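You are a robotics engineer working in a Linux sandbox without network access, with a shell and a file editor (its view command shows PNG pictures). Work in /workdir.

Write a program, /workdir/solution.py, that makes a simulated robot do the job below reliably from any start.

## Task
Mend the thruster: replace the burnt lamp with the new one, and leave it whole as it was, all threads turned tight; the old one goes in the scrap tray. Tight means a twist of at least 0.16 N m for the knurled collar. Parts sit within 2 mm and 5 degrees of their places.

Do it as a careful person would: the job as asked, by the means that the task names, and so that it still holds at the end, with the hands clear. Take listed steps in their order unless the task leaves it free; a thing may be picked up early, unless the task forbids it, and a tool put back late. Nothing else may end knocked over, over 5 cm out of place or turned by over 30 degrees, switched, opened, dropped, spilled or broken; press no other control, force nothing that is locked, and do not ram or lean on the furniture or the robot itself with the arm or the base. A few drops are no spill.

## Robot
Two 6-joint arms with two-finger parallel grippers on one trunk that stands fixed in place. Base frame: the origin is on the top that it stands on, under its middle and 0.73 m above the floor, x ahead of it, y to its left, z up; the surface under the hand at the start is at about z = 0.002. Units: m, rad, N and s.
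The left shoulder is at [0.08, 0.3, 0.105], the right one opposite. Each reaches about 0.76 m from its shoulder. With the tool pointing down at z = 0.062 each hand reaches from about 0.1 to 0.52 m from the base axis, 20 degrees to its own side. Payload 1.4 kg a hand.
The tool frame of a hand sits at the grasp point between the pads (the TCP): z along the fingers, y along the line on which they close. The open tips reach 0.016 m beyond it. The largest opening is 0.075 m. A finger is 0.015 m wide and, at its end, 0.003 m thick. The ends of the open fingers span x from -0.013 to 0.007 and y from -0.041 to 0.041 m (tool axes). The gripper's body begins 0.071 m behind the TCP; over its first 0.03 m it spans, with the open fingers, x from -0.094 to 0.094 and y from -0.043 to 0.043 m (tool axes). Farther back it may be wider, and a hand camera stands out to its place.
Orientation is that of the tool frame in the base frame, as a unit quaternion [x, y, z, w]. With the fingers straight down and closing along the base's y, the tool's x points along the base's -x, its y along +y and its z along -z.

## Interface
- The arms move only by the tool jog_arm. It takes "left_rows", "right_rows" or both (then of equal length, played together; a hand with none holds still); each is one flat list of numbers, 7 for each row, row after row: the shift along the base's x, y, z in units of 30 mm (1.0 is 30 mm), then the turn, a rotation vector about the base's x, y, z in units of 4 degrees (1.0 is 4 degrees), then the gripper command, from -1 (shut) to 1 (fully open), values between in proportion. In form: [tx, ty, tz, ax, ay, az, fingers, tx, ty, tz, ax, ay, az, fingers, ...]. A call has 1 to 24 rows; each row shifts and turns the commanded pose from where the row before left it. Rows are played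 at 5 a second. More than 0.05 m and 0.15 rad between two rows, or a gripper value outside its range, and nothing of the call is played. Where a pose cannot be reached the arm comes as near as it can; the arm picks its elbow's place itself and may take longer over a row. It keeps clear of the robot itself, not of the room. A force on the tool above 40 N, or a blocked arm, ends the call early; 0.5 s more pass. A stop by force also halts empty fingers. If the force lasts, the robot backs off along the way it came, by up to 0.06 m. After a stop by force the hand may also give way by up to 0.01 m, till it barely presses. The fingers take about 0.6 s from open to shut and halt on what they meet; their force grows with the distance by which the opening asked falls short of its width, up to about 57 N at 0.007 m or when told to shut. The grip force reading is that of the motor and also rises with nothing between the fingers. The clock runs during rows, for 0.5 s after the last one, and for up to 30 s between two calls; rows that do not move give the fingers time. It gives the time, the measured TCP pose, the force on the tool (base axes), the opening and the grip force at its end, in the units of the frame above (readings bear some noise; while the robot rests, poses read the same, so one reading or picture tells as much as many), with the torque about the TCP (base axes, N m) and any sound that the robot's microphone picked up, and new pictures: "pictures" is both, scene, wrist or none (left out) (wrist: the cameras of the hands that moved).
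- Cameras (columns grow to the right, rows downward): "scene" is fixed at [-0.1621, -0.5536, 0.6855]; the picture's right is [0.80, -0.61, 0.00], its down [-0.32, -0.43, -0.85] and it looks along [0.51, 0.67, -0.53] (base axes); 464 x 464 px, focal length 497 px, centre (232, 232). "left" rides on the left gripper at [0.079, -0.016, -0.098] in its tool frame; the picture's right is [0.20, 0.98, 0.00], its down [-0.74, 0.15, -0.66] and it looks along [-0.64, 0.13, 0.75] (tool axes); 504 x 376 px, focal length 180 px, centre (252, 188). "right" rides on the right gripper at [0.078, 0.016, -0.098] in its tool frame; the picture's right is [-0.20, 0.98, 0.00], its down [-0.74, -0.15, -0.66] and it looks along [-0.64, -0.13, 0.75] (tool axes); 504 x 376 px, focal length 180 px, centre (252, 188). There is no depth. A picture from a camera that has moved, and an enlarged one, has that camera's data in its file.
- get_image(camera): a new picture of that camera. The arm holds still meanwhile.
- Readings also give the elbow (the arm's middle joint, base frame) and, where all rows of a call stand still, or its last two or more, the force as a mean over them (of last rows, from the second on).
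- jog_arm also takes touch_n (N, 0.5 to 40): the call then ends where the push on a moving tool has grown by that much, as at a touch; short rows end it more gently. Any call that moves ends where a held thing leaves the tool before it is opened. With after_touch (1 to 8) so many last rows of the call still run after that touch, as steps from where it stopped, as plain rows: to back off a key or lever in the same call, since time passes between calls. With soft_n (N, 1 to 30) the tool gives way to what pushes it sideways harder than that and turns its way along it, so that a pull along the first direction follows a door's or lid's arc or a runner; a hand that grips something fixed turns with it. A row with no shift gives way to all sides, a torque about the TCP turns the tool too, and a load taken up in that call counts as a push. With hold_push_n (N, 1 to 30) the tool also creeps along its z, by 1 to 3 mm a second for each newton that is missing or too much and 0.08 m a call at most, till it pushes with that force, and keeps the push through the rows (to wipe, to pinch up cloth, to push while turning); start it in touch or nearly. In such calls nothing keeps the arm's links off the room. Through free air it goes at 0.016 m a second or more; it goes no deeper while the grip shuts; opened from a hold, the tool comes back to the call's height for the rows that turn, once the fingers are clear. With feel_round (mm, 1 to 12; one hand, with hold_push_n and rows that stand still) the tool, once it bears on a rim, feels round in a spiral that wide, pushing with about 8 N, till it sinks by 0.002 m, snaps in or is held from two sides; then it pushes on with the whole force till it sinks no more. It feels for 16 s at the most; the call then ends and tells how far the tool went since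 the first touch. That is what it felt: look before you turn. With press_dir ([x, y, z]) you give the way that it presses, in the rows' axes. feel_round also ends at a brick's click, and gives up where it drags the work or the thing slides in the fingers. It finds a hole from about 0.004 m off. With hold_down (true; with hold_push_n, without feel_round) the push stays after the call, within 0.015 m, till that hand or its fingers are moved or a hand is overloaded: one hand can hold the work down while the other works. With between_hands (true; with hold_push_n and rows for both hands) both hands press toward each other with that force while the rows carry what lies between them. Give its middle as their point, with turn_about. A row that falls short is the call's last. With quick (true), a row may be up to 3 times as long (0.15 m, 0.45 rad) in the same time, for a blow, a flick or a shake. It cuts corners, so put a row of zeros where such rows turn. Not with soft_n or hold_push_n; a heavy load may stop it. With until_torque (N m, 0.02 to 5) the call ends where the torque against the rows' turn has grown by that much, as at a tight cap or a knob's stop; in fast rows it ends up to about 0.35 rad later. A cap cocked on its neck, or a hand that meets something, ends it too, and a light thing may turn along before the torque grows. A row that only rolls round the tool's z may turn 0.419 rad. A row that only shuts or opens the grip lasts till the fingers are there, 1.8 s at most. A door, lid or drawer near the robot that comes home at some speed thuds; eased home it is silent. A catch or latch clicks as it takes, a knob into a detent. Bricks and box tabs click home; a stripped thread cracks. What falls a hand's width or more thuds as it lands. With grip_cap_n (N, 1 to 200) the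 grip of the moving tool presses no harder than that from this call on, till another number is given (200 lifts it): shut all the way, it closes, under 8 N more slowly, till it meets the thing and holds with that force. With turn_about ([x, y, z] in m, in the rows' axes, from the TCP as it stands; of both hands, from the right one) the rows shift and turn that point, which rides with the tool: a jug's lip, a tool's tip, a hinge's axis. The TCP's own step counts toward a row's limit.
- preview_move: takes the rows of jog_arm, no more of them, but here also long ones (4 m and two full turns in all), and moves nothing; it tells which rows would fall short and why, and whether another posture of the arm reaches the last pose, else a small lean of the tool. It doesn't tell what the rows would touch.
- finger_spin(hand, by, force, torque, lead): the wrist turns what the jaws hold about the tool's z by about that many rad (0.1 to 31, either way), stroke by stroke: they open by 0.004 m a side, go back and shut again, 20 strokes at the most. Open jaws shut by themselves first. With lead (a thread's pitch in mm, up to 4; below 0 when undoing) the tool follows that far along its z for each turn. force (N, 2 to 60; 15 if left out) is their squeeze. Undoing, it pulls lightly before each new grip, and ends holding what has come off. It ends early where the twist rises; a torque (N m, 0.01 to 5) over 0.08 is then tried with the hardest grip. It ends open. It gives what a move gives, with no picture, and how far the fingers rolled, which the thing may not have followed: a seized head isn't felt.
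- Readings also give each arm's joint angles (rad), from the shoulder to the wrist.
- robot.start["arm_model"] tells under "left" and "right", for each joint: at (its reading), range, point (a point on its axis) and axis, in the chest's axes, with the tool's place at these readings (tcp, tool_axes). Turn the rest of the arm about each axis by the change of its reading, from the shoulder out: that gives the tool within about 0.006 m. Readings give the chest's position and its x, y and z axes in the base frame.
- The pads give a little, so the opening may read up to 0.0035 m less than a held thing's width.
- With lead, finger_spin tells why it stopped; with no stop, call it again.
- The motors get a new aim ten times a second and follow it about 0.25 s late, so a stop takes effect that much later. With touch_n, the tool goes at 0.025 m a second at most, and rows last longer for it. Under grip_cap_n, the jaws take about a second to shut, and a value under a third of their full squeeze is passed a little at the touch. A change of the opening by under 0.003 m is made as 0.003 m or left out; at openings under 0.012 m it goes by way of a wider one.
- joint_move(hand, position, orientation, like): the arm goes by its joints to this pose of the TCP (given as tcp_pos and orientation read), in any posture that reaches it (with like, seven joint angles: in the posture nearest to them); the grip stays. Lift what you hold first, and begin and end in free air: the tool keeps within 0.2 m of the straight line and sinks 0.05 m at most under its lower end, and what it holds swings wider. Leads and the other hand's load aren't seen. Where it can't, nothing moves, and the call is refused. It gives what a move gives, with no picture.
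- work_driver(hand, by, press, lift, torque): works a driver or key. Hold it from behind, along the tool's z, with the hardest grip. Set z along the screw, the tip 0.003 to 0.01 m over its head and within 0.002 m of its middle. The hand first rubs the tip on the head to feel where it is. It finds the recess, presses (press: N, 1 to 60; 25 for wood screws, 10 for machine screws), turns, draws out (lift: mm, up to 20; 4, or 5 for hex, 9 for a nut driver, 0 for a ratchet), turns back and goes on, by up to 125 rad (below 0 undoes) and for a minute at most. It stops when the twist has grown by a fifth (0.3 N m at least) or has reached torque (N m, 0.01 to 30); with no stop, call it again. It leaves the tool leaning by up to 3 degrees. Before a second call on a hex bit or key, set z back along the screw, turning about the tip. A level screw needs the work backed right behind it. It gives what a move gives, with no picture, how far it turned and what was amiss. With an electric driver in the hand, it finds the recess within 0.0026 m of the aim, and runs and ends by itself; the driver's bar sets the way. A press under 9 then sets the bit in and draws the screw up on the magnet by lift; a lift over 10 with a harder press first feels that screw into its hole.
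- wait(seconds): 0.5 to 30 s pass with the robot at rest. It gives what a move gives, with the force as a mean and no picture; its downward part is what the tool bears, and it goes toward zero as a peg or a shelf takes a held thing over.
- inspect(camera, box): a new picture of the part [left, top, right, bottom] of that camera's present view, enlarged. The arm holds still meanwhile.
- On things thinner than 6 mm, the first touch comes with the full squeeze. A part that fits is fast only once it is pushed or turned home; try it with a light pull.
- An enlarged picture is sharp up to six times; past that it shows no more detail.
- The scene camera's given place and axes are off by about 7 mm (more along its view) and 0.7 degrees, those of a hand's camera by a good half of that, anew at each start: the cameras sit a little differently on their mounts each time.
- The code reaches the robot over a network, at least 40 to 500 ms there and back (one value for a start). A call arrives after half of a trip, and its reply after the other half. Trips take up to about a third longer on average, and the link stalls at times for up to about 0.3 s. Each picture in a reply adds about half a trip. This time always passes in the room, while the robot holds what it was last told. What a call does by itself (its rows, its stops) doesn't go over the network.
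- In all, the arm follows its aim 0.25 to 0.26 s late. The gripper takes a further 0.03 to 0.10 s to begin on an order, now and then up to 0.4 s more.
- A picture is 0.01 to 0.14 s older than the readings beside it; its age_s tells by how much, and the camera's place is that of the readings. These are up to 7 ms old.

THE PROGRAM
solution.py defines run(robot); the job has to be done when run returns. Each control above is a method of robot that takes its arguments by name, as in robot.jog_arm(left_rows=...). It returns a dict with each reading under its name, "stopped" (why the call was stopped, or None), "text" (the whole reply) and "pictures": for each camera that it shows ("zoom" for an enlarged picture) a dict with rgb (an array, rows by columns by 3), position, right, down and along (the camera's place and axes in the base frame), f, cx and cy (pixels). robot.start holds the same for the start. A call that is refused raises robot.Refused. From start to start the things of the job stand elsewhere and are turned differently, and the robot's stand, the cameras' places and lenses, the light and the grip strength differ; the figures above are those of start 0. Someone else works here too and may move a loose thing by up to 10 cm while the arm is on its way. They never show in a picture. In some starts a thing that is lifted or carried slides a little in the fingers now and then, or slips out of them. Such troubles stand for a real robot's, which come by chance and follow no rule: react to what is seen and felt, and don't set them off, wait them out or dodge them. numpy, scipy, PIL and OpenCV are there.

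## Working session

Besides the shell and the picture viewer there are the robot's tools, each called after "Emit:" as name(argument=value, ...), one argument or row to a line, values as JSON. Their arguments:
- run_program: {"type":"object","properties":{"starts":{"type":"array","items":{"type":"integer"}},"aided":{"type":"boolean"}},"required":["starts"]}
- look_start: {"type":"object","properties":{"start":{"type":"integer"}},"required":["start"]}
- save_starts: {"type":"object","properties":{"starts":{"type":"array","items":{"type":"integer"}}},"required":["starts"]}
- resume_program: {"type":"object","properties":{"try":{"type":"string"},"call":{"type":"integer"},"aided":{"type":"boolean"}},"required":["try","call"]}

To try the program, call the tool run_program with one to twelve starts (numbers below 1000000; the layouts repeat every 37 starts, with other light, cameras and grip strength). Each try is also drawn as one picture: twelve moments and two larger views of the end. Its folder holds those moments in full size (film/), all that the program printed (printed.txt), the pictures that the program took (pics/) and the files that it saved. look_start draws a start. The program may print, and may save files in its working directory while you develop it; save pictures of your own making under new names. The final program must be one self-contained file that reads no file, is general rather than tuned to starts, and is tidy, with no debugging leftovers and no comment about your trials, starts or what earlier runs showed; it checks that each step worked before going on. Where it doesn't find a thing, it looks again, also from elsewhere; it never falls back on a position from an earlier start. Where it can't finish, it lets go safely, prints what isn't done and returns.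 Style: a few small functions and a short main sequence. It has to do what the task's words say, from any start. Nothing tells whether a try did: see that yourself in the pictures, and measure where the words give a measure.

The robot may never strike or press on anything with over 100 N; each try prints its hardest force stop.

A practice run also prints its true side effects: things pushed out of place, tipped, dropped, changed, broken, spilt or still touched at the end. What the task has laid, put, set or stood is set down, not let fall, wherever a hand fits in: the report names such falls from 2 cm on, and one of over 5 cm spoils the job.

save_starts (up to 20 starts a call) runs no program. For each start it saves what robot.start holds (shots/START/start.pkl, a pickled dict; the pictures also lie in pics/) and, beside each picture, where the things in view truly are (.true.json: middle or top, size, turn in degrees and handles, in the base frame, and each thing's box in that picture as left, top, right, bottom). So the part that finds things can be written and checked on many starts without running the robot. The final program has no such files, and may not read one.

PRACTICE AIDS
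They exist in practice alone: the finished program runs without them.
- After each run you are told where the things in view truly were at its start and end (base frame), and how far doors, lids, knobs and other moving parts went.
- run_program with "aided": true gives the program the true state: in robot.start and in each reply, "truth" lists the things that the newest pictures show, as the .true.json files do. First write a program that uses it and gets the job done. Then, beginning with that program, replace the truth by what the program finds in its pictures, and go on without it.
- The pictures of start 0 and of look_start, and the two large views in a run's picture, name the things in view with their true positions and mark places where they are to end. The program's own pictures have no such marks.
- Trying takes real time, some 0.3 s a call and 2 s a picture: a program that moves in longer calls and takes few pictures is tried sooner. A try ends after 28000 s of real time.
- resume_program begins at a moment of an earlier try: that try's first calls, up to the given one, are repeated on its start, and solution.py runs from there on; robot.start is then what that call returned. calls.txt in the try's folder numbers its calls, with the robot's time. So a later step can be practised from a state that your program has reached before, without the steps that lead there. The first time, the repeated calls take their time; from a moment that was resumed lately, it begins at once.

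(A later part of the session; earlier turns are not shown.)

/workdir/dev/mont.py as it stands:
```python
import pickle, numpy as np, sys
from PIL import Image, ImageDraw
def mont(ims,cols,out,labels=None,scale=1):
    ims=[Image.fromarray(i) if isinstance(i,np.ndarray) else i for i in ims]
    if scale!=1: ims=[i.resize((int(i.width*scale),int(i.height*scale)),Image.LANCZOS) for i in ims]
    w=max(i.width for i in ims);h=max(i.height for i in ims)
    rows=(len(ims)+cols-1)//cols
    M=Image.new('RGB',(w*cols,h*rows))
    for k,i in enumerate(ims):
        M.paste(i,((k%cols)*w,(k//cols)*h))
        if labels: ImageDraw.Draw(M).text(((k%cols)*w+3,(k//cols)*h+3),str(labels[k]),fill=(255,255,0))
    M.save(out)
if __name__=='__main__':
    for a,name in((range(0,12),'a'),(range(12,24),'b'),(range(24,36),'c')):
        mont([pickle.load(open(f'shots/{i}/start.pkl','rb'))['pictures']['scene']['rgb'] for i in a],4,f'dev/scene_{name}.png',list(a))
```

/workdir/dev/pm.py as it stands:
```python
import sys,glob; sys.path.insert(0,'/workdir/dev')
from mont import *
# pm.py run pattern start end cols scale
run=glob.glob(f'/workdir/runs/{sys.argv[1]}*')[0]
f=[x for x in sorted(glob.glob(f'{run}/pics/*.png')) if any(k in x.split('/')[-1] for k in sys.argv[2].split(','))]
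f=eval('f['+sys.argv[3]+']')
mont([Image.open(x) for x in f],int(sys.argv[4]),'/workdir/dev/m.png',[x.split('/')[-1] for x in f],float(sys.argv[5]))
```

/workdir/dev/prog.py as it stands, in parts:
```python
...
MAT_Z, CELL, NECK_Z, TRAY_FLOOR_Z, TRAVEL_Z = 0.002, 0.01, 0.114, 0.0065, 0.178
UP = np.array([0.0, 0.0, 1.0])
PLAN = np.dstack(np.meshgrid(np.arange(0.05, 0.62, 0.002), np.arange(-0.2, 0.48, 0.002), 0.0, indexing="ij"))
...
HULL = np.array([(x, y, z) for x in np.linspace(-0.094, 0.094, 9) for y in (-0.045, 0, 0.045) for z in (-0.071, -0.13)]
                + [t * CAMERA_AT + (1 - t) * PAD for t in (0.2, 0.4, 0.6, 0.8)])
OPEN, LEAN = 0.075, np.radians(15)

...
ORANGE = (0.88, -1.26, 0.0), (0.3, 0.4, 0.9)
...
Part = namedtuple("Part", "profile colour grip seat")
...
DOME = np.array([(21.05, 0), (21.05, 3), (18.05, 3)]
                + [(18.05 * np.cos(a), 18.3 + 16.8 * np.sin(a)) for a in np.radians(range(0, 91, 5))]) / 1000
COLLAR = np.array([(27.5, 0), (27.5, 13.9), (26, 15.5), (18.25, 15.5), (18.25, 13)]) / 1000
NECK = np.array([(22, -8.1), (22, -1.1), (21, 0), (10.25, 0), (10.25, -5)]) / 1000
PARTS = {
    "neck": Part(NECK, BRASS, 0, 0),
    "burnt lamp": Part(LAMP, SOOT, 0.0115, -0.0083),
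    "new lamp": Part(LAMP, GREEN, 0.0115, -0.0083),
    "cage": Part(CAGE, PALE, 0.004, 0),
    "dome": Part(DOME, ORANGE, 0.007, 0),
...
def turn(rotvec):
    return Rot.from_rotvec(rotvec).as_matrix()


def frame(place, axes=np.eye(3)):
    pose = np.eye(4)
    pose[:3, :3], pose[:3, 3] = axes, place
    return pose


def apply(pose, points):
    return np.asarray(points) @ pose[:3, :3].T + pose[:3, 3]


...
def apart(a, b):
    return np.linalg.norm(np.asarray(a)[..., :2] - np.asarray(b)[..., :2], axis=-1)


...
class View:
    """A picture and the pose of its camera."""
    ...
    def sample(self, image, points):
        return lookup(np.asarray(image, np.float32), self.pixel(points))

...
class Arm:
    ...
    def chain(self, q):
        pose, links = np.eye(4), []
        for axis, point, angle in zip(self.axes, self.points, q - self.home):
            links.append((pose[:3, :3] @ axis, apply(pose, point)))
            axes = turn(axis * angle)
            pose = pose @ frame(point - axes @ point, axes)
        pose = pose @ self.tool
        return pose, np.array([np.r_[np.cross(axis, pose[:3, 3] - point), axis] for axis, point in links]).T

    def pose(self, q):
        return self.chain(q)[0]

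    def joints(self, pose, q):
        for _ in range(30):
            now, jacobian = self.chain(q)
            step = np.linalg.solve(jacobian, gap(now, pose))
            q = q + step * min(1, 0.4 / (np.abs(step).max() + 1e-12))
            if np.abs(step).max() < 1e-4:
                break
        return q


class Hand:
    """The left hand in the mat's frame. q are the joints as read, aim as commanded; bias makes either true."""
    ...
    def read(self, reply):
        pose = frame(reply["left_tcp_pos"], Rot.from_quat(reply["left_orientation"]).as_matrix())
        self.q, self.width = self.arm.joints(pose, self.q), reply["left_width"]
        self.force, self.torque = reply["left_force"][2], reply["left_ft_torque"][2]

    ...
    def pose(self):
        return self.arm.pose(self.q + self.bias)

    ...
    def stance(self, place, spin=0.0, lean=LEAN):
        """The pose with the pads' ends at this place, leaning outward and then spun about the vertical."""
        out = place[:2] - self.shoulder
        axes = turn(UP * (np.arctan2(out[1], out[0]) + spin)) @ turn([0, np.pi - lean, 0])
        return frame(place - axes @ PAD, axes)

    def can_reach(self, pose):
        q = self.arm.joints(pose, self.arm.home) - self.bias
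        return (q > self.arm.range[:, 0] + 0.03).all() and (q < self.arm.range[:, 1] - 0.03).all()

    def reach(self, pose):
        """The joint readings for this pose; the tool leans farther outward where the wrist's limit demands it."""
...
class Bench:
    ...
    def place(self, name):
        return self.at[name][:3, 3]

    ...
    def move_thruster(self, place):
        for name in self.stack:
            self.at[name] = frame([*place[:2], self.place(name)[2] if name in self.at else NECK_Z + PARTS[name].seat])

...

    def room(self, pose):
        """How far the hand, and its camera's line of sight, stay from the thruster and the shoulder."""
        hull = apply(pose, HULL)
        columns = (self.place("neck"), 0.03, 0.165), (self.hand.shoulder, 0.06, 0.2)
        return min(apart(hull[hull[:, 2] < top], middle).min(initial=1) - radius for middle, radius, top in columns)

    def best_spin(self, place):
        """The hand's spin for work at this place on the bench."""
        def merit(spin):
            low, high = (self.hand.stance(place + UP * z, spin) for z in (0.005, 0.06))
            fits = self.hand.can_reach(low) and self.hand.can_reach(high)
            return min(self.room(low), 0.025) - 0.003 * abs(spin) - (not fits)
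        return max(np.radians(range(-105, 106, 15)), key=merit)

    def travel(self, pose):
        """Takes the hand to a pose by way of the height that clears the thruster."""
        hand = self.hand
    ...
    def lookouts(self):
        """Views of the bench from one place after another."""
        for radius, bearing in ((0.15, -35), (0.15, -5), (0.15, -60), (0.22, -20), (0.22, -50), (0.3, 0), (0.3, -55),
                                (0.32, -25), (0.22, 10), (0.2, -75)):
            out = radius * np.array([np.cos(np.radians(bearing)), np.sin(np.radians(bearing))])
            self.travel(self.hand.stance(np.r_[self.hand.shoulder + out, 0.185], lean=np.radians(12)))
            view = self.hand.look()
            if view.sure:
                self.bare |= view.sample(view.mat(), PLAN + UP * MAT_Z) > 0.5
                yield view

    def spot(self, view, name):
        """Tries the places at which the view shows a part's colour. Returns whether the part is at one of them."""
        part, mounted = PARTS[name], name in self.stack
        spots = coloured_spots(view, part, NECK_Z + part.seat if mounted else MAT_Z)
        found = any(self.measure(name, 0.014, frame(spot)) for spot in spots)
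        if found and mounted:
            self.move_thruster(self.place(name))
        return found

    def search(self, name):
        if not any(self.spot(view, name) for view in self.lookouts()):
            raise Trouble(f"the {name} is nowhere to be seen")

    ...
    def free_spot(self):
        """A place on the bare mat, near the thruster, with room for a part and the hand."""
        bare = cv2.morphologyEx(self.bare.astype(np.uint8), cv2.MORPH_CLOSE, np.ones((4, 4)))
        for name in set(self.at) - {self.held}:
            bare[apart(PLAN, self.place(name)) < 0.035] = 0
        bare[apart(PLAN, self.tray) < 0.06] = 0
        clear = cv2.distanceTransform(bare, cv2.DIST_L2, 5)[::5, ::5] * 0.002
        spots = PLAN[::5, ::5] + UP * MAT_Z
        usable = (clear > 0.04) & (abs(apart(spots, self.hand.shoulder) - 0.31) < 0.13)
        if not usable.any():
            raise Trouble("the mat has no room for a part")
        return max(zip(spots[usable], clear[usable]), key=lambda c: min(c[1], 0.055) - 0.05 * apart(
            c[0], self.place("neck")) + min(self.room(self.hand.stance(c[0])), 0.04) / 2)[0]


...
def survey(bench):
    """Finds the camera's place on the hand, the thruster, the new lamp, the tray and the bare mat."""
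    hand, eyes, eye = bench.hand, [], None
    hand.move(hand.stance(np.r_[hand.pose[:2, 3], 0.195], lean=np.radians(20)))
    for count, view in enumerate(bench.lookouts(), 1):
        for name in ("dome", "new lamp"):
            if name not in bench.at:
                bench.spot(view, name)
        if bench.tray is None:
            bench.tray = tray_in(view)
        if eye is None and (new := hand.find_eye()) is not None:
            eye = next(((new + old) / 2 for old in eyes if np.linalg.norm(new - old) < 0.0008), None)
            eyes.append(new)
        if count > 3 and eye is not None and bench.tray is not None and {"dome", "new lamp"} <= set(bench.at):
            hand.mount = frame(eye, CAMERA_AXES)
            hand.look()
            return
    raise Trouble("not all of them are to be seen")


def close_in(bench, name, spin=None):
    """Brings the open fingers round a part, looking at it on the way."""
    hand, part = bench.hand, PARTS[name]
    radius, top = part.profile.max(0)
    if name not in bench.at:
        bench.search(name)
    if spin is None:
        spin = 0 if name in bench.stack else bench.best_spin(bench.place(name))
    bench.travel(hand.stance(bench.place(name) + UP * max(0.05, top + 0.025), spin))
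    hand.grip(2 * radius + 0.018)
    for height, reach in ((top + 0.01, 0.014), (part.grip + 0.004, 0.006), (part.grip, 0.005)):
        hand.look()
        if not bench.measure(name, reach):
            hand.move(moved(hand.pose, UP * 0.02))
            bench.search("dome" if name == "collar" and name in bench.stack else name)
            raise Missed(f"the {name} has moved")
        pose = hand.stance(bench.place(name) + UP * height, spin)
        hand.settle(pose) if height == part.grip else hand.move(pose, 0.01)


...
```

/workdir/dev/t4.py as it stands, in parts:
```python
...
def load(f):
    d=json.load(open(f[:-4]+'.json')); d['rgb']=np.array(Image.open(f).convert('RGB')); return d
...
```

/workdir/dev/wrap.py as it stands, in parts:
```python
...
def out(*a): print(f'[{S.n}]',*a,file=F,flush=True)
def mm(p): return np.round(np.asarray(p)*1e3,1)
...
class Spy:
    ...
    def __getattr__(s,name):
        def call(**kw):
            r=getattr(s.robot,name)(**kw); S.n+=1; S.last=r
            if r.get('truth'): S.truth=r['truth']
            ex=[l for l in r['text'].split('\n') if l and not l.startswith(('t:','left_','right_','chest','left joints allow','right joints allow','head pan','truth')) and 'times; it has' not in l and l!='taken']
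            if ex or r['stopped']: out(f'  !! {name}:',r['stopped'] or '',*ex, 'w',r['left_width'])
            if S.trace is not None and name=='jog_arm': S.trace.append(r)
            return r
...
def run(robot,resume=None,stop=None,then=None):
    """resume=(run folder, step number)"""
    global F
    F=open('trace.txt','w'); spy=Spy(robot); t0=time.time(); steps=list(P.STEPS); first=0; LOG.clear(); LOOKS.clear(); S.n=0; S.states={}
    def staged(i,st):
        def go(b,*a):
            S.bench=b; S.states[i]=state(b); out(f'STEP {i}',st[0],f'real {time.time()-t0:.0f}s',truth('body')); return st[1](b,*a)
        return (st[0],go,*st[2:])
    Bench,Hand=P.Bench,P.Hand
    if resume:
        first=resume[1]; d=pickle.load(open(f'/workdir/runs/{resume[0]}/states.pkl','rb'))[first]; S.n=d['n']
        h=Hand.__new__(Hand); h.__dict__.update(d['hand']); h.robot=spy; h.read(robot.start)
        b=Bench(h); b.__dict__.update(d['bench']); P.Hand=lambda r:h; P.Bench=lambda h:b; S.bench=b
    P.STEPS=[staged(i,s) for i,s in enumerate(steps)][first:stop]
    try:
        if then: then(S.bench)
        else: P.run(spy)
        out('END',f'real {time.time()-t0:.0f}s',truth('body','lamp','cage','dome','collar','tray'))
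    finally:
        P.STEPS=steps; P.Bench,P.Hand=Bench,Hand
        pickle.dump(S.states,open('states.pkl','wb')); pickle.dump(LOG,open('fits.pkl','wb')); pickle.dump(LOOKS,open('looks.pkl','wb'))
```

Emit:
run_program(
  starts=[0],
  aided=true,
)

```text
start 0: the program ran to its end; ended at 24 s after 19 calls; force stops 0; side effects: none; picture: runs/020_start0/film.png
truly, at the start (base frame, m): thruster body middle [0.353, 0.081, 0.058], turned -97.0 degrees; lamp middle [0.339, -0.018, 0.012], turned 142.0 degrees; thruster dome middle [0.353, 0.081, 0.132], turned -97.0 degrees; knurled collar middle [0.353, 0.081, 0.114], turned -97.0 degrees; scrap top [0.3, 0.283, 0.006], turned -90.0 degrees; landing leg middle [0.441, -0.263, 0.044], turned 180.0 degrees; landing leg middle [0.441, -0.219, 0.044], turned -180.0 degrees; white fuel tank middle [0.34, -0.262, 0.024], turned -90.0 degrees; orange fuel tank middle [0.34, -0.202, 0.024], turned -90.0 degrees; scrap tray middle [0.3, 0.283, 0.013], turned -90.0 degrees; landing leg middle [0.441, -0.175, 0.044], turned -180.0 degrees; moon base middle [0.37, -0.412, 0.037], turned -90.0 degrees; orange fuel tank middle [0.27, -0.262, 0.024], turned -90.0 degrees; landing leg middle [0.441, -0.131, 0.044], turned -180.0 degrees; leaflet middle [0.64, 0.198, 0.133], turned -89.0 degrees; leaflet middle [0.644, -0.442, 0.133], turned -90.0 degrees
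truly, at the end (base frame, m): thruster body middle [0.353, 0.081, 0.058], turned -97.0 degrees; lamp middle [0.339, -0.018, 0.012], turned 142.0 degrees; thruster dome middle [0.353, 0.081, 0.132], turned -97.0 degrees; knurled collar middle [0.353, 0.081, 0.114], turned -97.0 degrees; scrap top [0.3, 0.283, 0.006], turned -90.0 degrees; landing leg middle [0.441, -0.263, 0.044], turned 180.0 degrees; landing leg middle [0.441, -0.219, 0.044], turned -180.0 degrees; white fuel tank middle [0.34, -0.262, 0.024], turned -90.0 degrees; orange fuel tank middle [0.34, -0.202, 0.024], turned -90.0 degrees; landing leg middle [0.441, -0.175, 0.044], turned -180.0 degrees; moon base middle [0.37, -0.412, 0.037], turned -90.0 degrees; orange fuel tank middle [0.27, -0.262, 0.024], turned -90.0 degrees; landing leg middle [0.441, -0.131, 0.044], turned -180.0 degrees; scrap tray middle [0.3, 0.283, 0.013], turned -90.0 degrees; leaflet middle [0.644, -0.442, 0.133], turned -90.0 degrees
Can't find the thruster, the new lamp and the scrap tray: the arm was stopped on its way. Not done: find the thruster, the new lamp and the scrap tray; take the collar off; take the dome off; take the cage off; put the burnt lamp in the scrap tray; put the new lamp in; put the cage back; put the dome back; screw the collar tight
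```

```bash
cd /workdir && cat runs/020_start0/trace.txt && cat runs/020_start0/calls.txt
```

```text
[0] STEP 0 find the thruster, the new lamp and the scrap tray real 0s thruster body[0.353, 0.081, 0.058]y-97t0
[5]    fit dome [353.   82.7 114. ] d[ 11.  -11.3   0. ]  sc0.17 
[6]    fit dome [420. 138. 114.] d[14. -4.  0.]  sc0.25 
[7]    fit dome [207.1 -39.6 114. ] d[15.1 -7.6  0. ]  sc0.21 
[8]    fit new lamp [340.5 -11.6   2. ] d[ 8.5 -9.6  0. ]  sc0.78 
[8]    tray [304.  292.    6.5]
[9]    eye [-6.5  3.5  4.2]
[12]    look True [ 2.  10.9  0.6] [-0.1 -0.4 -0.1] bias [-4.7 -3.   1.4 -2.9 -2.9 -6. ]
[13]    fit dome [353.2  88.2 114. ] d[ 7.2 -3.8  0. ]  sc0.31 
[14]    fit dome [494.  245.2 114. ] d[-16.    5.2   0. ]  sc0.23 
[15]    fit dome [307.3   7.4 114. ] d[-10.7   1.4   0. ]  sc0.18 
[16]    eye [-6.4  3.5  4.1]
[17]   !! jog_arm: stopped in row 6 (left hand): the arm was blocked (forearm on something outside); the commanded pose is now the measured one the left forearm leant on something, up to 40 N hardest press of base, trunk or arm so far: 37 N stops so far: 1 stopped in row 6 (left hand): the arm was blocked (forearm on something outside); the commanded pose is now the measured one w 0.0751
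[18]   !! jog_arm:  hardest press of base, trunk or arm so far: 37 N stops so far: 1 w 0.0751
[19]   !! jog_arm:  the left forearm leant on something, up to 10 N hardest press of base, trunk or arm so far: 37 N stops so far: 1 w 0.0751
[19] END real 11s thruster body[0.353, 0.081, 0.058]y-97t0 lamp[0.339, -0.018, 0.012]y142t0 thruster dome[0.353, 0.081, 0.132]y-97t0 knurled collar[0.353, 0.081, 0.114]y-97t0 scrap tray[0.3, 0.283, 0.013]y-90t0
1 1.6 s jog_arm
2 4.8 s jog_arm
3 5.9 s jog_arm
4 6.3 s get_image
5 7.3 s inspect
6 8.2 s inspect
7 9.0 s inspect
8 9.8 s inspect
9 10.6 s inspect
10 13.3 s jog_arm
11 14.4 s jog_arm
12 14.8 s get_image
13 15.8 s inspect
14 16.5 s inspect
15 17.3 s inspect
16 18.0 s inspect
17 20.8 s jog_arm
18 22.4 s jog_arm
19 23.5 s jog_arm
```

View /workdir/runs/020_start0/film.png

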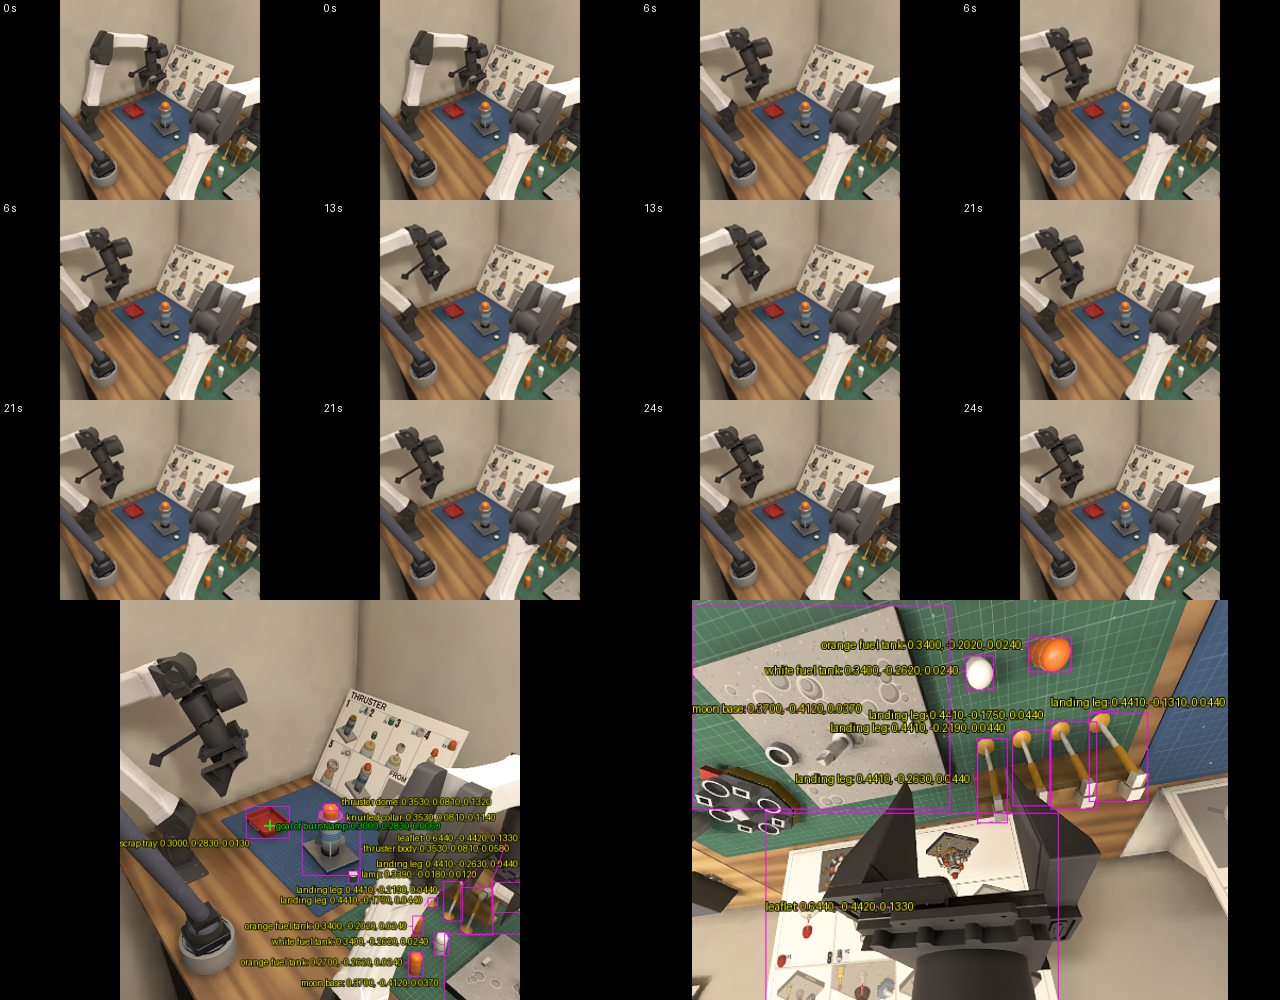

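```bash
cd /workdir && python3 dev/pm.py 020 left,zoom : 4 0.9
```

```text
(no output)
```

View /workdir/dev/m.png

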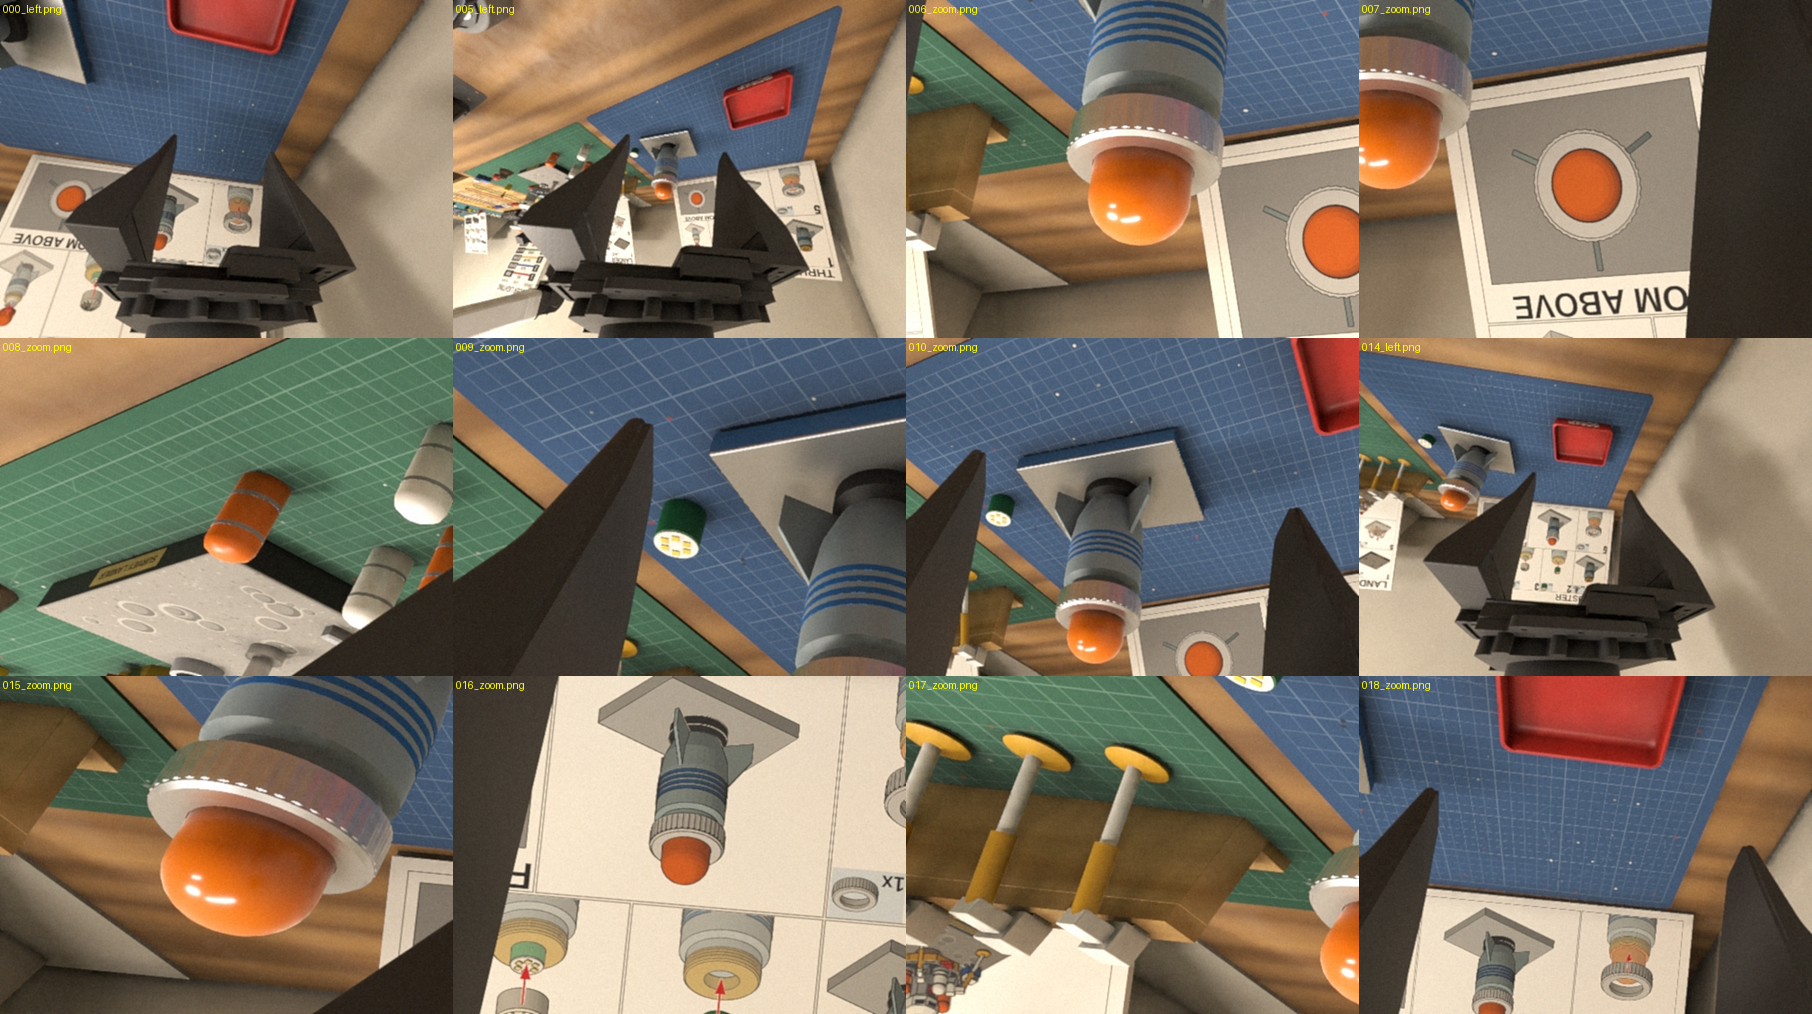

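```bash
cd /workdir && cat > dev/t12.py <<'E'
import sys,pickle,numpy as np; sys.path.insert(0,'dev')
import prog as P
np.set_printoptions(precision=3,suppress=True,linewidth=200)
st=pickle.load(open('shots/0/start.pkl','rb'))
class R: start=st
h=P.Hand(R)
print(h.arm.points, h.arm.range, h.arm.home)
def links(q):
    a=h.arm; pose=np.eye(4); out=[]
    for axis,point,angle in zip(a.axes,a.points,q-a.home):
        out.append(P.apply(pose,point)); ax=P.turn(axis*angle); pose=pose@P.frame(point-ax@point,ax)
    return np.array(out)
for r in (0.1,0.13,0.15,0.18,0.2,0.22,0.25,0.3,0.35):
  for z,lean in ((0.185,12),(0.185,25),(0.12,15),(0.02,15),(0.02,0)):
    p=h.stance(np.r_[h.shoulder+[r,0],z],lean=np.radians(lean)); q=h.arm.joints(p,h.arm.home); L=links(q)
    print(r,z,lean,'q',q,'elbow',L[2,0]-h.shoulder[0],L[2,2].round(3),'wrist',(L[3,0]-h.shoulder[0]).round(3),L[3,2].round(3))
E
python3 dev/t12.py; ls runs/020_start0 runs/020_start0/film
```

```text
[[0.06  0.3   0.064]
 [0.08  0.3   0.105]
 [0.195 0.299 0.343]
 [0.447 0.297 0.356]
 [0.485 0.297 0.281]
 [0.445 0.297 0.247]] [[-2.583  3.019]
 [-1.536  2.059]
 [ 0.035  3.054]
 [-1.536  1.536]
 [ 0.035  3.107]
 [-2.059  2.059]] [0.006 0.45  1.309 1.403 1.567 0.007]
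0.1 0.185 12 q [-0.    -0.606  1.908  1.63   1.571 -0.   ] elbow -0.13048751992027902 0.322 wrist 0.09 0.445
0.1 0.185 25 q [-0.001 -0.812  1.99   1.528  1.571 -0.   ] elbow -0.17170533769946733 0.287 wrist 0.032 0.436
0.1 0.12 15 q [-0.    -0.761  2.237  1.403  1.571 -0.   ] elbow -0.1620884285494541 0.296 wrist 0.076 0.379
0.1 0.02 15 q [-0.    -0.837  2.659  1.058  1.571 -0.   ] elbow -0.17604507140958037 0.282 wrist 0.076 0.279
0.1 0.02 0 q [-0.    -0.472  2.538  1.075  1.571 -0.   ] elbow -0.09999175142803202 0.34 wrist 0.144 0.276
0.13 0.185 12 q [-0.    -0.505  1.87   1.567  1.571 -0.   ] elbow -0.10778486871515025 0.336 wrist 0.12 0.445
0.13 0.185 25 q [-0.    -0.717  1.977  1.445  1.571 -0.   ] elbow -0.1534671854452836 0.304 wrist 0.062 0.436
0.13 0.12 15 q [-0.    -0.642  2.202  1.32   1.571 -0.   ] elbow -0.1381748645201747 0.316 wrist 0.106 0.379
0.13 0.02 15 q [-0.    -0.669  2.612  0.938  1.571 -0.   ] elbow -0.14389107880985463 0.312 wrist 0.106 0.279
0.13 0.02 0 q [-0.    -0.33   2.457  1.015  1.571 -0.   ] elbow -0.06571686860097416 0.355 wrist 0.174 0.276
0.15 0.185 12 q [-0.    -0.436  1.837  1.531  1.571 -0.   ] elbow -0.09155349167070886 0.344 wrist 0.14 0.445
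0.15 0.185 25 q [-0.    -0.65   1.962  1.394  1.571 -0.   ] elbow -0.13987557932965378 0.315 wrist 0.082 0.436
0.15 0.12 15 q [-0.    -0.563  2.171  1.271  1.571 -0.   ] elbow -0.1209123636563648 0.328 wrist 0.126 0.379
0.15 0.02 15 q [-0.    -0.564  2.571  0.873  1.571 -0.   ] elbow -0.12123927642639805 0.328 wrist 0.126 0.279
0.15 0.02 0 q [-0.    -0.243  2.397  0.987  1.571 -0.   ] elbow -0.043472417357063406 0.361 wrist 0.194 0.276
0.18 0.185 12 q [-0.    -0.331  1.776  1.487  1.571 -0.   ] elbow -0.0657995590538321 0.355 wrist 0.17 0.445
0.18 0.185 25 q [-0.    -0.548  1.927  1.326  1.571 -0.   ] elbow -0.11753780512276975 0.33 wrist 0.112 0.436
0.18 0.12 15 q [-0.    -0.444  2.113  1.211  1.571 -0.   ] elbow -0.09353397430808004 0.343 wrist 0.156 0.379
0.18 0.02 15 q [-0.    -0.417  2.498  0.798  1.571 -0.   ] elbow -0.08687974336761105 0.346 wrist 0.156 0.279
0.18 0.02 0 q [-0.    -0.119  2.298  0.962  1.571 -0.   ] elbow -0.011285523651745934 0.367 wrist 0.224 0.276
0.2 0.185 12 q [-0.    -0.26   1.728  1.464  1.571 -0.   ] elbow -0.0478213730997856 0.36 wrist 0.19 0.445
0.2 0.185 25 q [-0.    -0.478  1.896  1.287  1.571 -0.   ] elbow -0.10148962014207787 0.339 wrist 0.132 0.436
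0.2 0.12 15 q [-0.    -0.366  2.068  1.178  1.571 -0.   ] elbow -0.07456043950337118 0.352 wrist 0.176 0.379
0.2 0.02 15 q [-0.    -0.325  2.443  0.762  1.571 -0.   ] elbow -0.0642680007822213 0.355 wrist 0.176 0.279
0.2 0.02 0 q [-0.    -0.04   2.226  0.955  1.571 -0.   ] elbow 0.009356221934934336 0.369 wrist 0.244 0.276
0.22 0.185 12 q [-0.    -0.188  1.674  1.446  1.571 -0.   ] elbow -0.029283524961666557 0.364 wrist 0.21 0.445
0.22 0.185 25 q [-0.    -0.407  1.86   1.253  1.571 -0.   ] elbow -0.0846397279407186 0.347 wrist 0.152 0.436
0.22 0.12 15 q [-0.    -0.289  2.017  1.152  1.571 -0.   ] elbow -0.05519430512075567 0.358 wrist 0.196 0.379
0.22 0.02 15 q [-0.    -0.237  2.382  0.735  1.571 -0.   ] elbow -0.0421482455919098 0.362 wrist 0.196 0.279
0.22 0.02 0 q [-0.     0.036  2.151  0.955  1.571 -0.   ] elbow 0.029375216229506687 0.369 wrist 0.264 0.276
0.25 0.185 12 q [-0.    -0.078  1.58   1.43   1.571 -0.   ] elbow -0.0005422993064410839 0.368 wrist 0.24 0.445
0.25 0.185 25 q [-0.    -0.3    1.794  1.212  1.571 -0.   ] elbow -0.05808632832750758 0.357 wrist 0.182 0.436
0.25 0.12 15 q [-0.    -0.174  1.929  1.124  1.571 -0.   ] elbow -0.025675680075267236 0.365 wrist 0.226 0.379
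0.25 0.02 15 q [-0.    -0.114  2.283  0.711  1.571 -0.   ] elbow -0.010096480126834013 0.367 wrist 0.226 0.279
0.25 0.02 0 q [-0.     0.146  2.029  0.966  1.571 -0.   ] elbow 0.058353742058521535 0.366 wrist 0.294 0.276
0.3 0.185 12 q [-0.     0.113  1.385  1.434  1.571 -0.   ] elbow 0.049740080976053994 0.367 wrist 0.29 0.445
0.3 0.185 25 q [-0.    -0.118  1.653  1.17   1.571 -0.   ] elbow -0.011133276894123197 0.367 wrist 0.232 0.436
0.3 0.12 15 q [-0.     0.016  1.755  1.109  1.571 -0.   ] elbow 0.02413671905510821 0.369 wrist 0.276 0.379
0.3 0.02 15 q [-0.     0.077  2.096  0.707  1.571 -0.   ] elbow 0.0402580097789816 0.368 wrist 0.276 0.279
0.3 0.02 0 q [-0.     0.326  1.803  1.013  1.571 -0.   ] elbow 0.10442726964672853 0.355 wrist 0.344 0.276
0.35 0.185 12 q [-0.     0.324  1.124  1.484  1.571 -0.   ] elbow 0.10396240025107005 0.355 wrist 0.34 0.445
0.35 0.185 25 q [-0.     0.07   1.469  1.166  1.571 -0.   ] elbow 0.03853262335698453 0.368 wrist 0.282 0.436
0.35 0.12 15 q [-0.     0.208  1.541  1.131  1.571 -0.   ] elbow 0.07442349474664713 0.363 wrist 0.326 0.379
0.35 0.02 15 q [-0.     0.258  1.881  0.741  1.571 -0.   ] elbow 0.08739575645469917 0.36 wrist 0.326 0.279
0.35 0.02 0 q [-0.     0.51   1.538  1.094  1.571 -0.   ] elbow 0.1488223817450205 0.336 wrist 0.394 0.276
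runs/020_start0:
calls.txt
film
film.png
fits.pkl
looks.pkl
pics
printed.txt
solution.py
states.pkl
trace.txt

runs/020_start0/film:
00_0s.png
01_0s.png
02_6s.png
03_6s.png
04_6s.png
05_13s.png
06_13s.png
07_21s.png
08_21s.png
09_21s.png
10_24s.png
11_24s.png
```

```bash
cd /workdir && cat > dev/t13.py <<'E'
import sys,pickle,numpy as np,cv2; sys.path.insert(0,'dev')
import prog as P
from mont import *
ims=[];lab=[]
X,Y=np.meshgrid(np.arange(0.75,-0.25,-0.004),np.arange(0.75,-0.15,-0.004),indexing='ij')
G=np.dstack([X,Y,0*X])
for s in range(37):
    st=pickle.load(open(f'shots/{s}/start.pkl','rb')); p=st['pictures']['scene']
    v=P.View(p,P.frame(p['position'],np.array([p['right'],p['down'],p['along']]).T))
    im=v.sample(v.rgb,G).astype(np.uint8).copy()
    for y in (0.4,0.5,0.6): im[:,int((0.75-y)/0.004)]=(0,255,0)
    for x in (0,-0.1): im[int((0.75-x)/0.004)]=(0,255,0)
    ims.append(Image.fromarray(im)); lab.append(str(s))
mont(ims,8,'dev/m.png',lab,1.0)
E
python3 dev/t13.py
```

```text
(no output)
```

View /workdir/dev/m.png

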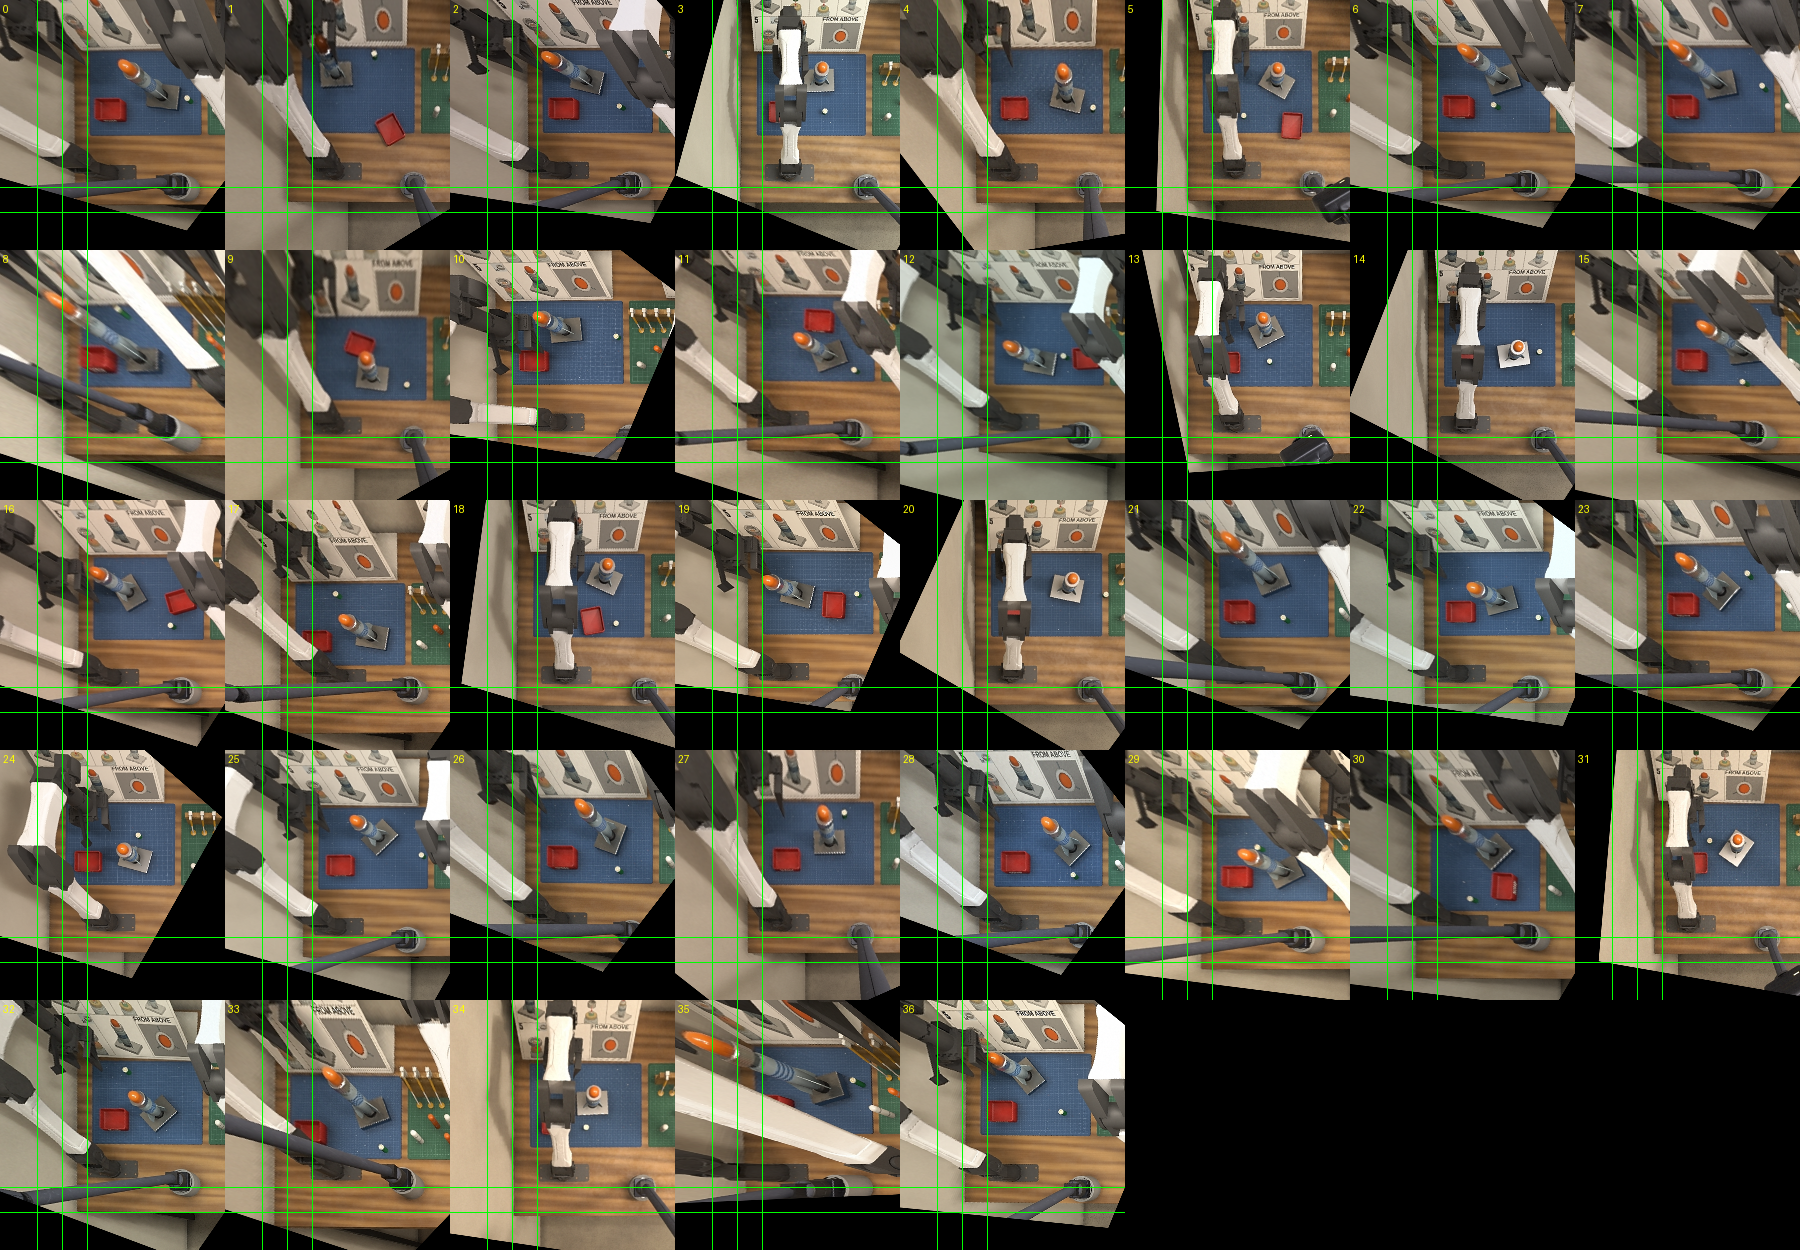

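```bash
cd /workdir && python3 - <<'E'
s=open('dev/prog.py').read()
def rep(a,b,n=1):
    global s
    assert s.count(a)>=1,a
    s=s.replace(a,b)
rep('''NECK = np.array([(22, -8.1)''','''HEAD = np.r_[COLLAR[:3], [(0.01805, 0.0155)], DOME[3:] + [0, 0.0075]]
NECK = np.array([(22, -8.1)''')
rep('''    "burnt lamp": Part(''','''    "head": Part(HEAD, ORANGE, 0, -0.0075),
    "burnt lamp": Part(''')
rep('''        pose = pose @ self.tool
        return pose, np.array([np.r_[np.cross(axis, pose[:3, 3] - point), axis] for axis, point in links]).T

    def pose(self, q):
        return self.chain(q)[0]
''','''        return pose @ self.tool, links

    def pose(self, q):
        return self.chain(q)[0]

    def elbow(self, q):
        return self.chain(q)[1][2][1]
''')
rep('''            now, jacobian = self.chain(q)
''','''            now, links = self.chain(q)
            jacobian = np.array([np.r_[np.cross(axis, now[:3, 3] - point), axis] for axis, point in links]).T
''')
rep('''    def room(self, pose):
        """How far the hand, and its camera's line of sight, stay from the thruster and the shoulder."""
        hull = apply(pose, HULL)
        columns = (self.place("neck"), 0.03, 0.165), (self.hand.shoulder, 0.06, 0.2)
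        return min(apart(hull[hull[:, 2] < top], middle).min(initial=1) - radius for middle, radius, top in columns)
''','''    def corner(self):
        """Where the leaflet (x) and the wall (y) stand, just beyond the mat's far left corner."""
        return PLAN[self.bare.sum(1) > 40][-1, self.bare.sum(0) > 40][-1, :2] + 0.05

    def room(self, pose):
        """How far the hand, and its camera's line of sight, stay from the thruster, the shoulder and the corner."""
        hull = apply(pose, HULL)
        columns = (self.place("neck"), 0.03, 0.165), (self.hand.shoulder, 0.06, 0.2)
        gaps = [apart(hull[hull[:, 2] < top], middle).min(initial=1) - radius for middle, radius, top in columns]
        return min(*gaps, *self.corner() - hull[:, :2].max(0))
''')
rep('''        def merit(spin):
            low, high = (self.hand.stance(place + UP * z, spin) for z in (0.005, 0.06))
            fits = self.hand.can_reach(low) and self.hand.can_reach(high)
            return min(self.room(low), 0.025) - 0.003 * abs(spin) - (not fits)
''','''        def merit(spin):
            low, high, top = (hand.stance(place * [1, 1, 0] + UP * z, spin) for z in (0.007, 0.06, TRAVEL_Z))
            elbow_room = self.corner()[1] - ELBOW - hand.arm.elbow(hand.reach(top))[1]
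            fits = hand.can_reach(low) and hand.can_reach(high)
            return min(self.room(low), elbow_room, 0.025) - 0.003 * abs(spin) - (not fits)

        hand = self.hand
''')
rep('OPEN, LEAN = 0.075, np.radians(15)','OPEN, LEAN, ELBOW = 0.075, np.radians(15), 0.075')
rep('''((0.15, -35), (0.15, -5), (0.15, -60), (0.22, -20), (0.22, -50), (0.3, 0), (0.3, -55),
                                (0.32, -25), (0.22, 10), (0.2, -75)):''','''((0.2, -5), (0.2, -25), (0.23, -55), (0.3, -25), (0.3, 0), (0.16, 0), (0.22, -40),
                                (0.32, -55), (0.27, -70), (0.36, -35), (0.22, 10)):''')
rep('''        part, mounted = PARTS[name], name in self.stack
''','''        part, mounted = PARTS[name], name == "head" or name in self.stack
''')
rep('''            self.move_thruster(self.place(name))
        return found''','''            self.move_thruster(self.at.pop(name)[:3, 3])
        return found''')
rep('''        for name in ("dome", "new lamp"):
            if name not in bench.at:
                bench.spot(view, name)
''','''        if "neck" not in bench.at:
            bench.spot(view, "head")
        if "new lamp" not in bench.at:
            bench.spot(view, "new lamp")
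''')
rep('{"dome", "new lamp"} <=','{"neck", "new lamp"} <=')
rep('bench.search("dome" if name == "collar"','bench.search("head" if name == "collar"')
rep('abs(apart(spots, self.hand.shoulder) - 0.31) < 0.13','abs(apart(spots, self.hand.shoulder) - 0.33) < 0.11')
open('dev/prog.py','w').write(s)
s=open('dev/wrap.py').read()
rep("            if r.get('truth'): S.truth=r['truth']\n","            if r.get('truth'): S.truth=r['truth']\n            S.elbow=max(getattr(S,'elbow',0),r['left_elbow'][1])\n")
rep("'times; it has' not in l","'times; it has' not in l and not l.startswith(('hardest press','stops so far'))")
rep("out('END',f'real {time.time()-t0:.0f}s',","out('END',f'real {time.time()-t0:.0f}s','elbow',S.elbow,'corner',mm(S.bench.corner()),")
rep("S.n=0; S.states={}","S.n=0; S.states={}; S.elbow=0")
open('dev/wrap.py','w').write(s)
E
```

```text
(no output)
```

Emit:
run_program(
  starts=[0],
  aided=true,
)

```text
start 0: the program crashed; ended at 6 s after 4 calls; force stops 0; side effects: none; picture: runs/021_start0/film.png
truly, at the start (base frame, m): thruster body middle [0.353, 0.081, 0.058], turned -97.0 degrees; lamp middle [0.339, -0.018, 0.012], turned 142.0 degrees; thruster dome middle [0.353, 0.081, 0.132], turned -97.0 degrees; knurled collar middle [0.353, 0.081, 0.114], turned -97.0 degrees; scrap top [0.3, 0.283, 0.006], turned -90.0 degrees; landing leg middle [0.441, -0.263, 0.044], turned 180.0 degrees; landing leg middle [0.441, -0.219, 0.044], turned -180.0 degrees; white fuel tank middle [0.34, -0.262, 0.024], turned -90.0 degrees; orange fuel tank middle [0.34, -0.202, 0.024], turned -90.0 degrees; scrap tray middle [0.3, 0.283, 0.013], turned -90.0 degrees; landing leg middle [0.441, -0.175, 0.044], turned -180.0 degrees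; moon base middle [0.37, -0.412, 0.037], turned -90.0 degrees; orange fuel tank middle [0.27, -0.262, 0.024], turned -90.0 degrees; landing leg middle [0.441, -0.131, 0.044], turned -180.0 degrees; leaflet middle [0.64, 0.198, 0.133], turned -89.0 degrees; leaflet middle [0.644, -0.442, 0.133], turned -90.0 degrees
truly, at the end (base frame, m): thruster body middle [0.353, 0.081, 0.058], turned -97.0 degrees; lamp middle [0.339, -0.018, 0.012], turned 142.0 degrees; thruster dome middle [0.353, 0.081, 0.132], turned -97.0 degrees; knurled collar middle [0.353, 0.081, 0.114], turned -97.0 degrees; scrap top [0.3, 0.283, 0.006], turned -90.0 degrees; landing leg middle [0.441, -0.263, 0.044], turned 180.0 degrees; landing leg middle [0.441, -0.219, 0.044], turned -180.0 degrees; white fuel tank middle [0.34, -0.262, 0.024], turned -90.0 degrees; orange fuel tank middle [0.34, -0.202, 0.024], turned -90.0 degrees; landing leg middle [0.441, -0.175, 0.044], turned -180.0 degrees; moon base middle [0.37, -0.412, 0.037], turned -90.0 degrees; orange fuel tank middle [0.27, -0.262, 0.024], turned -90.0 degrees; landing leg middle [0.441, -0.131, 0.044], turned -180.0 degrees; scrap tray middle [0.3, 0.283, 0.013], turned -90.0 degrees; leaflet middle [0.644, -0.442, 0.133], turned -90.0 degrees; leaflet middle [0.64, 0.198, 0.133], turned -89.0 degrees
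Traceback (most recent call last):
  File "solution.py", line 3, in run
    def run(robot): wrap.run(robot)
                    ~~~~~~~~^^^^^^^
  File "/workdir/dev/wrap.py", line 81, in run
    else: P.run(spy)
          ~~~~~^^^^^
  File "/workdir/dev/prog.py", line 858, in run
    step(bench, *arguments)
    ~~~~^^^^^^^^^^^^^^^^^^^
  File "/workdir/dev/wrap.py", line 71, in go
    S.bench=b; S.states[i]=state(b); out(f'STEP {i}',st[0],f'real {time.time()-t0:.0f}s',truth('body')); return st[1](b,*a)
                                                                                                                ~~~~~^^^^^^
  File "/workdir/dev/prog.py", line 600, in survey
    for count, view in enumerate(bench.lookouts(), 1):
                       ~~~~~~~~~^^^^^^^^^^^^^^^^^^^^^
  File "/workdir/dev/prog.py", line 556, in lookouts
    view = self.hand.look()
  File "/workdir/dev/wrap.py", line 26, in <lambda>
    orig=getattr(owner,name); setattr(owner,name,lambda *a,**k:f(orig,*a,**k))
                                                               ~^^^^^^^^^^^^^
  File "/workdir/dev/wrap.py", line 40, in _
    before=h.pose; v=o(h); d=P.gap(before,h.pose); LOOKS.append(dict(n=S.n,view=v,truth=S.truth,q=h.q,bias=h.bias,origin=h.origin))
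                     ~^^^
  File "/workdir/dev/prog.py", line 435, in look
    view = View(self.robot.get_image(camera="left")["pictures"]["left"], self.pose @ self.mount)
                ~~~~~~~~~~~~~~~~~~~~^^^^^^^^^^^^^^^
  File "/workdir/dev/wrap.py", line 18, in call
    S.elbow=max(getattr(S,'elbow',0),r['left_elbow'][1])
                                     ~^^^^^^^^^^^^^^
KeyError: 'left_elbow'
```

```bash
cd /workdir && sed -i "s/r\['left_elbow'\]\[1\])/r.get('left_elbow',[0,0])[1])/" dev/wrap.py
```

```text
(no output)
```

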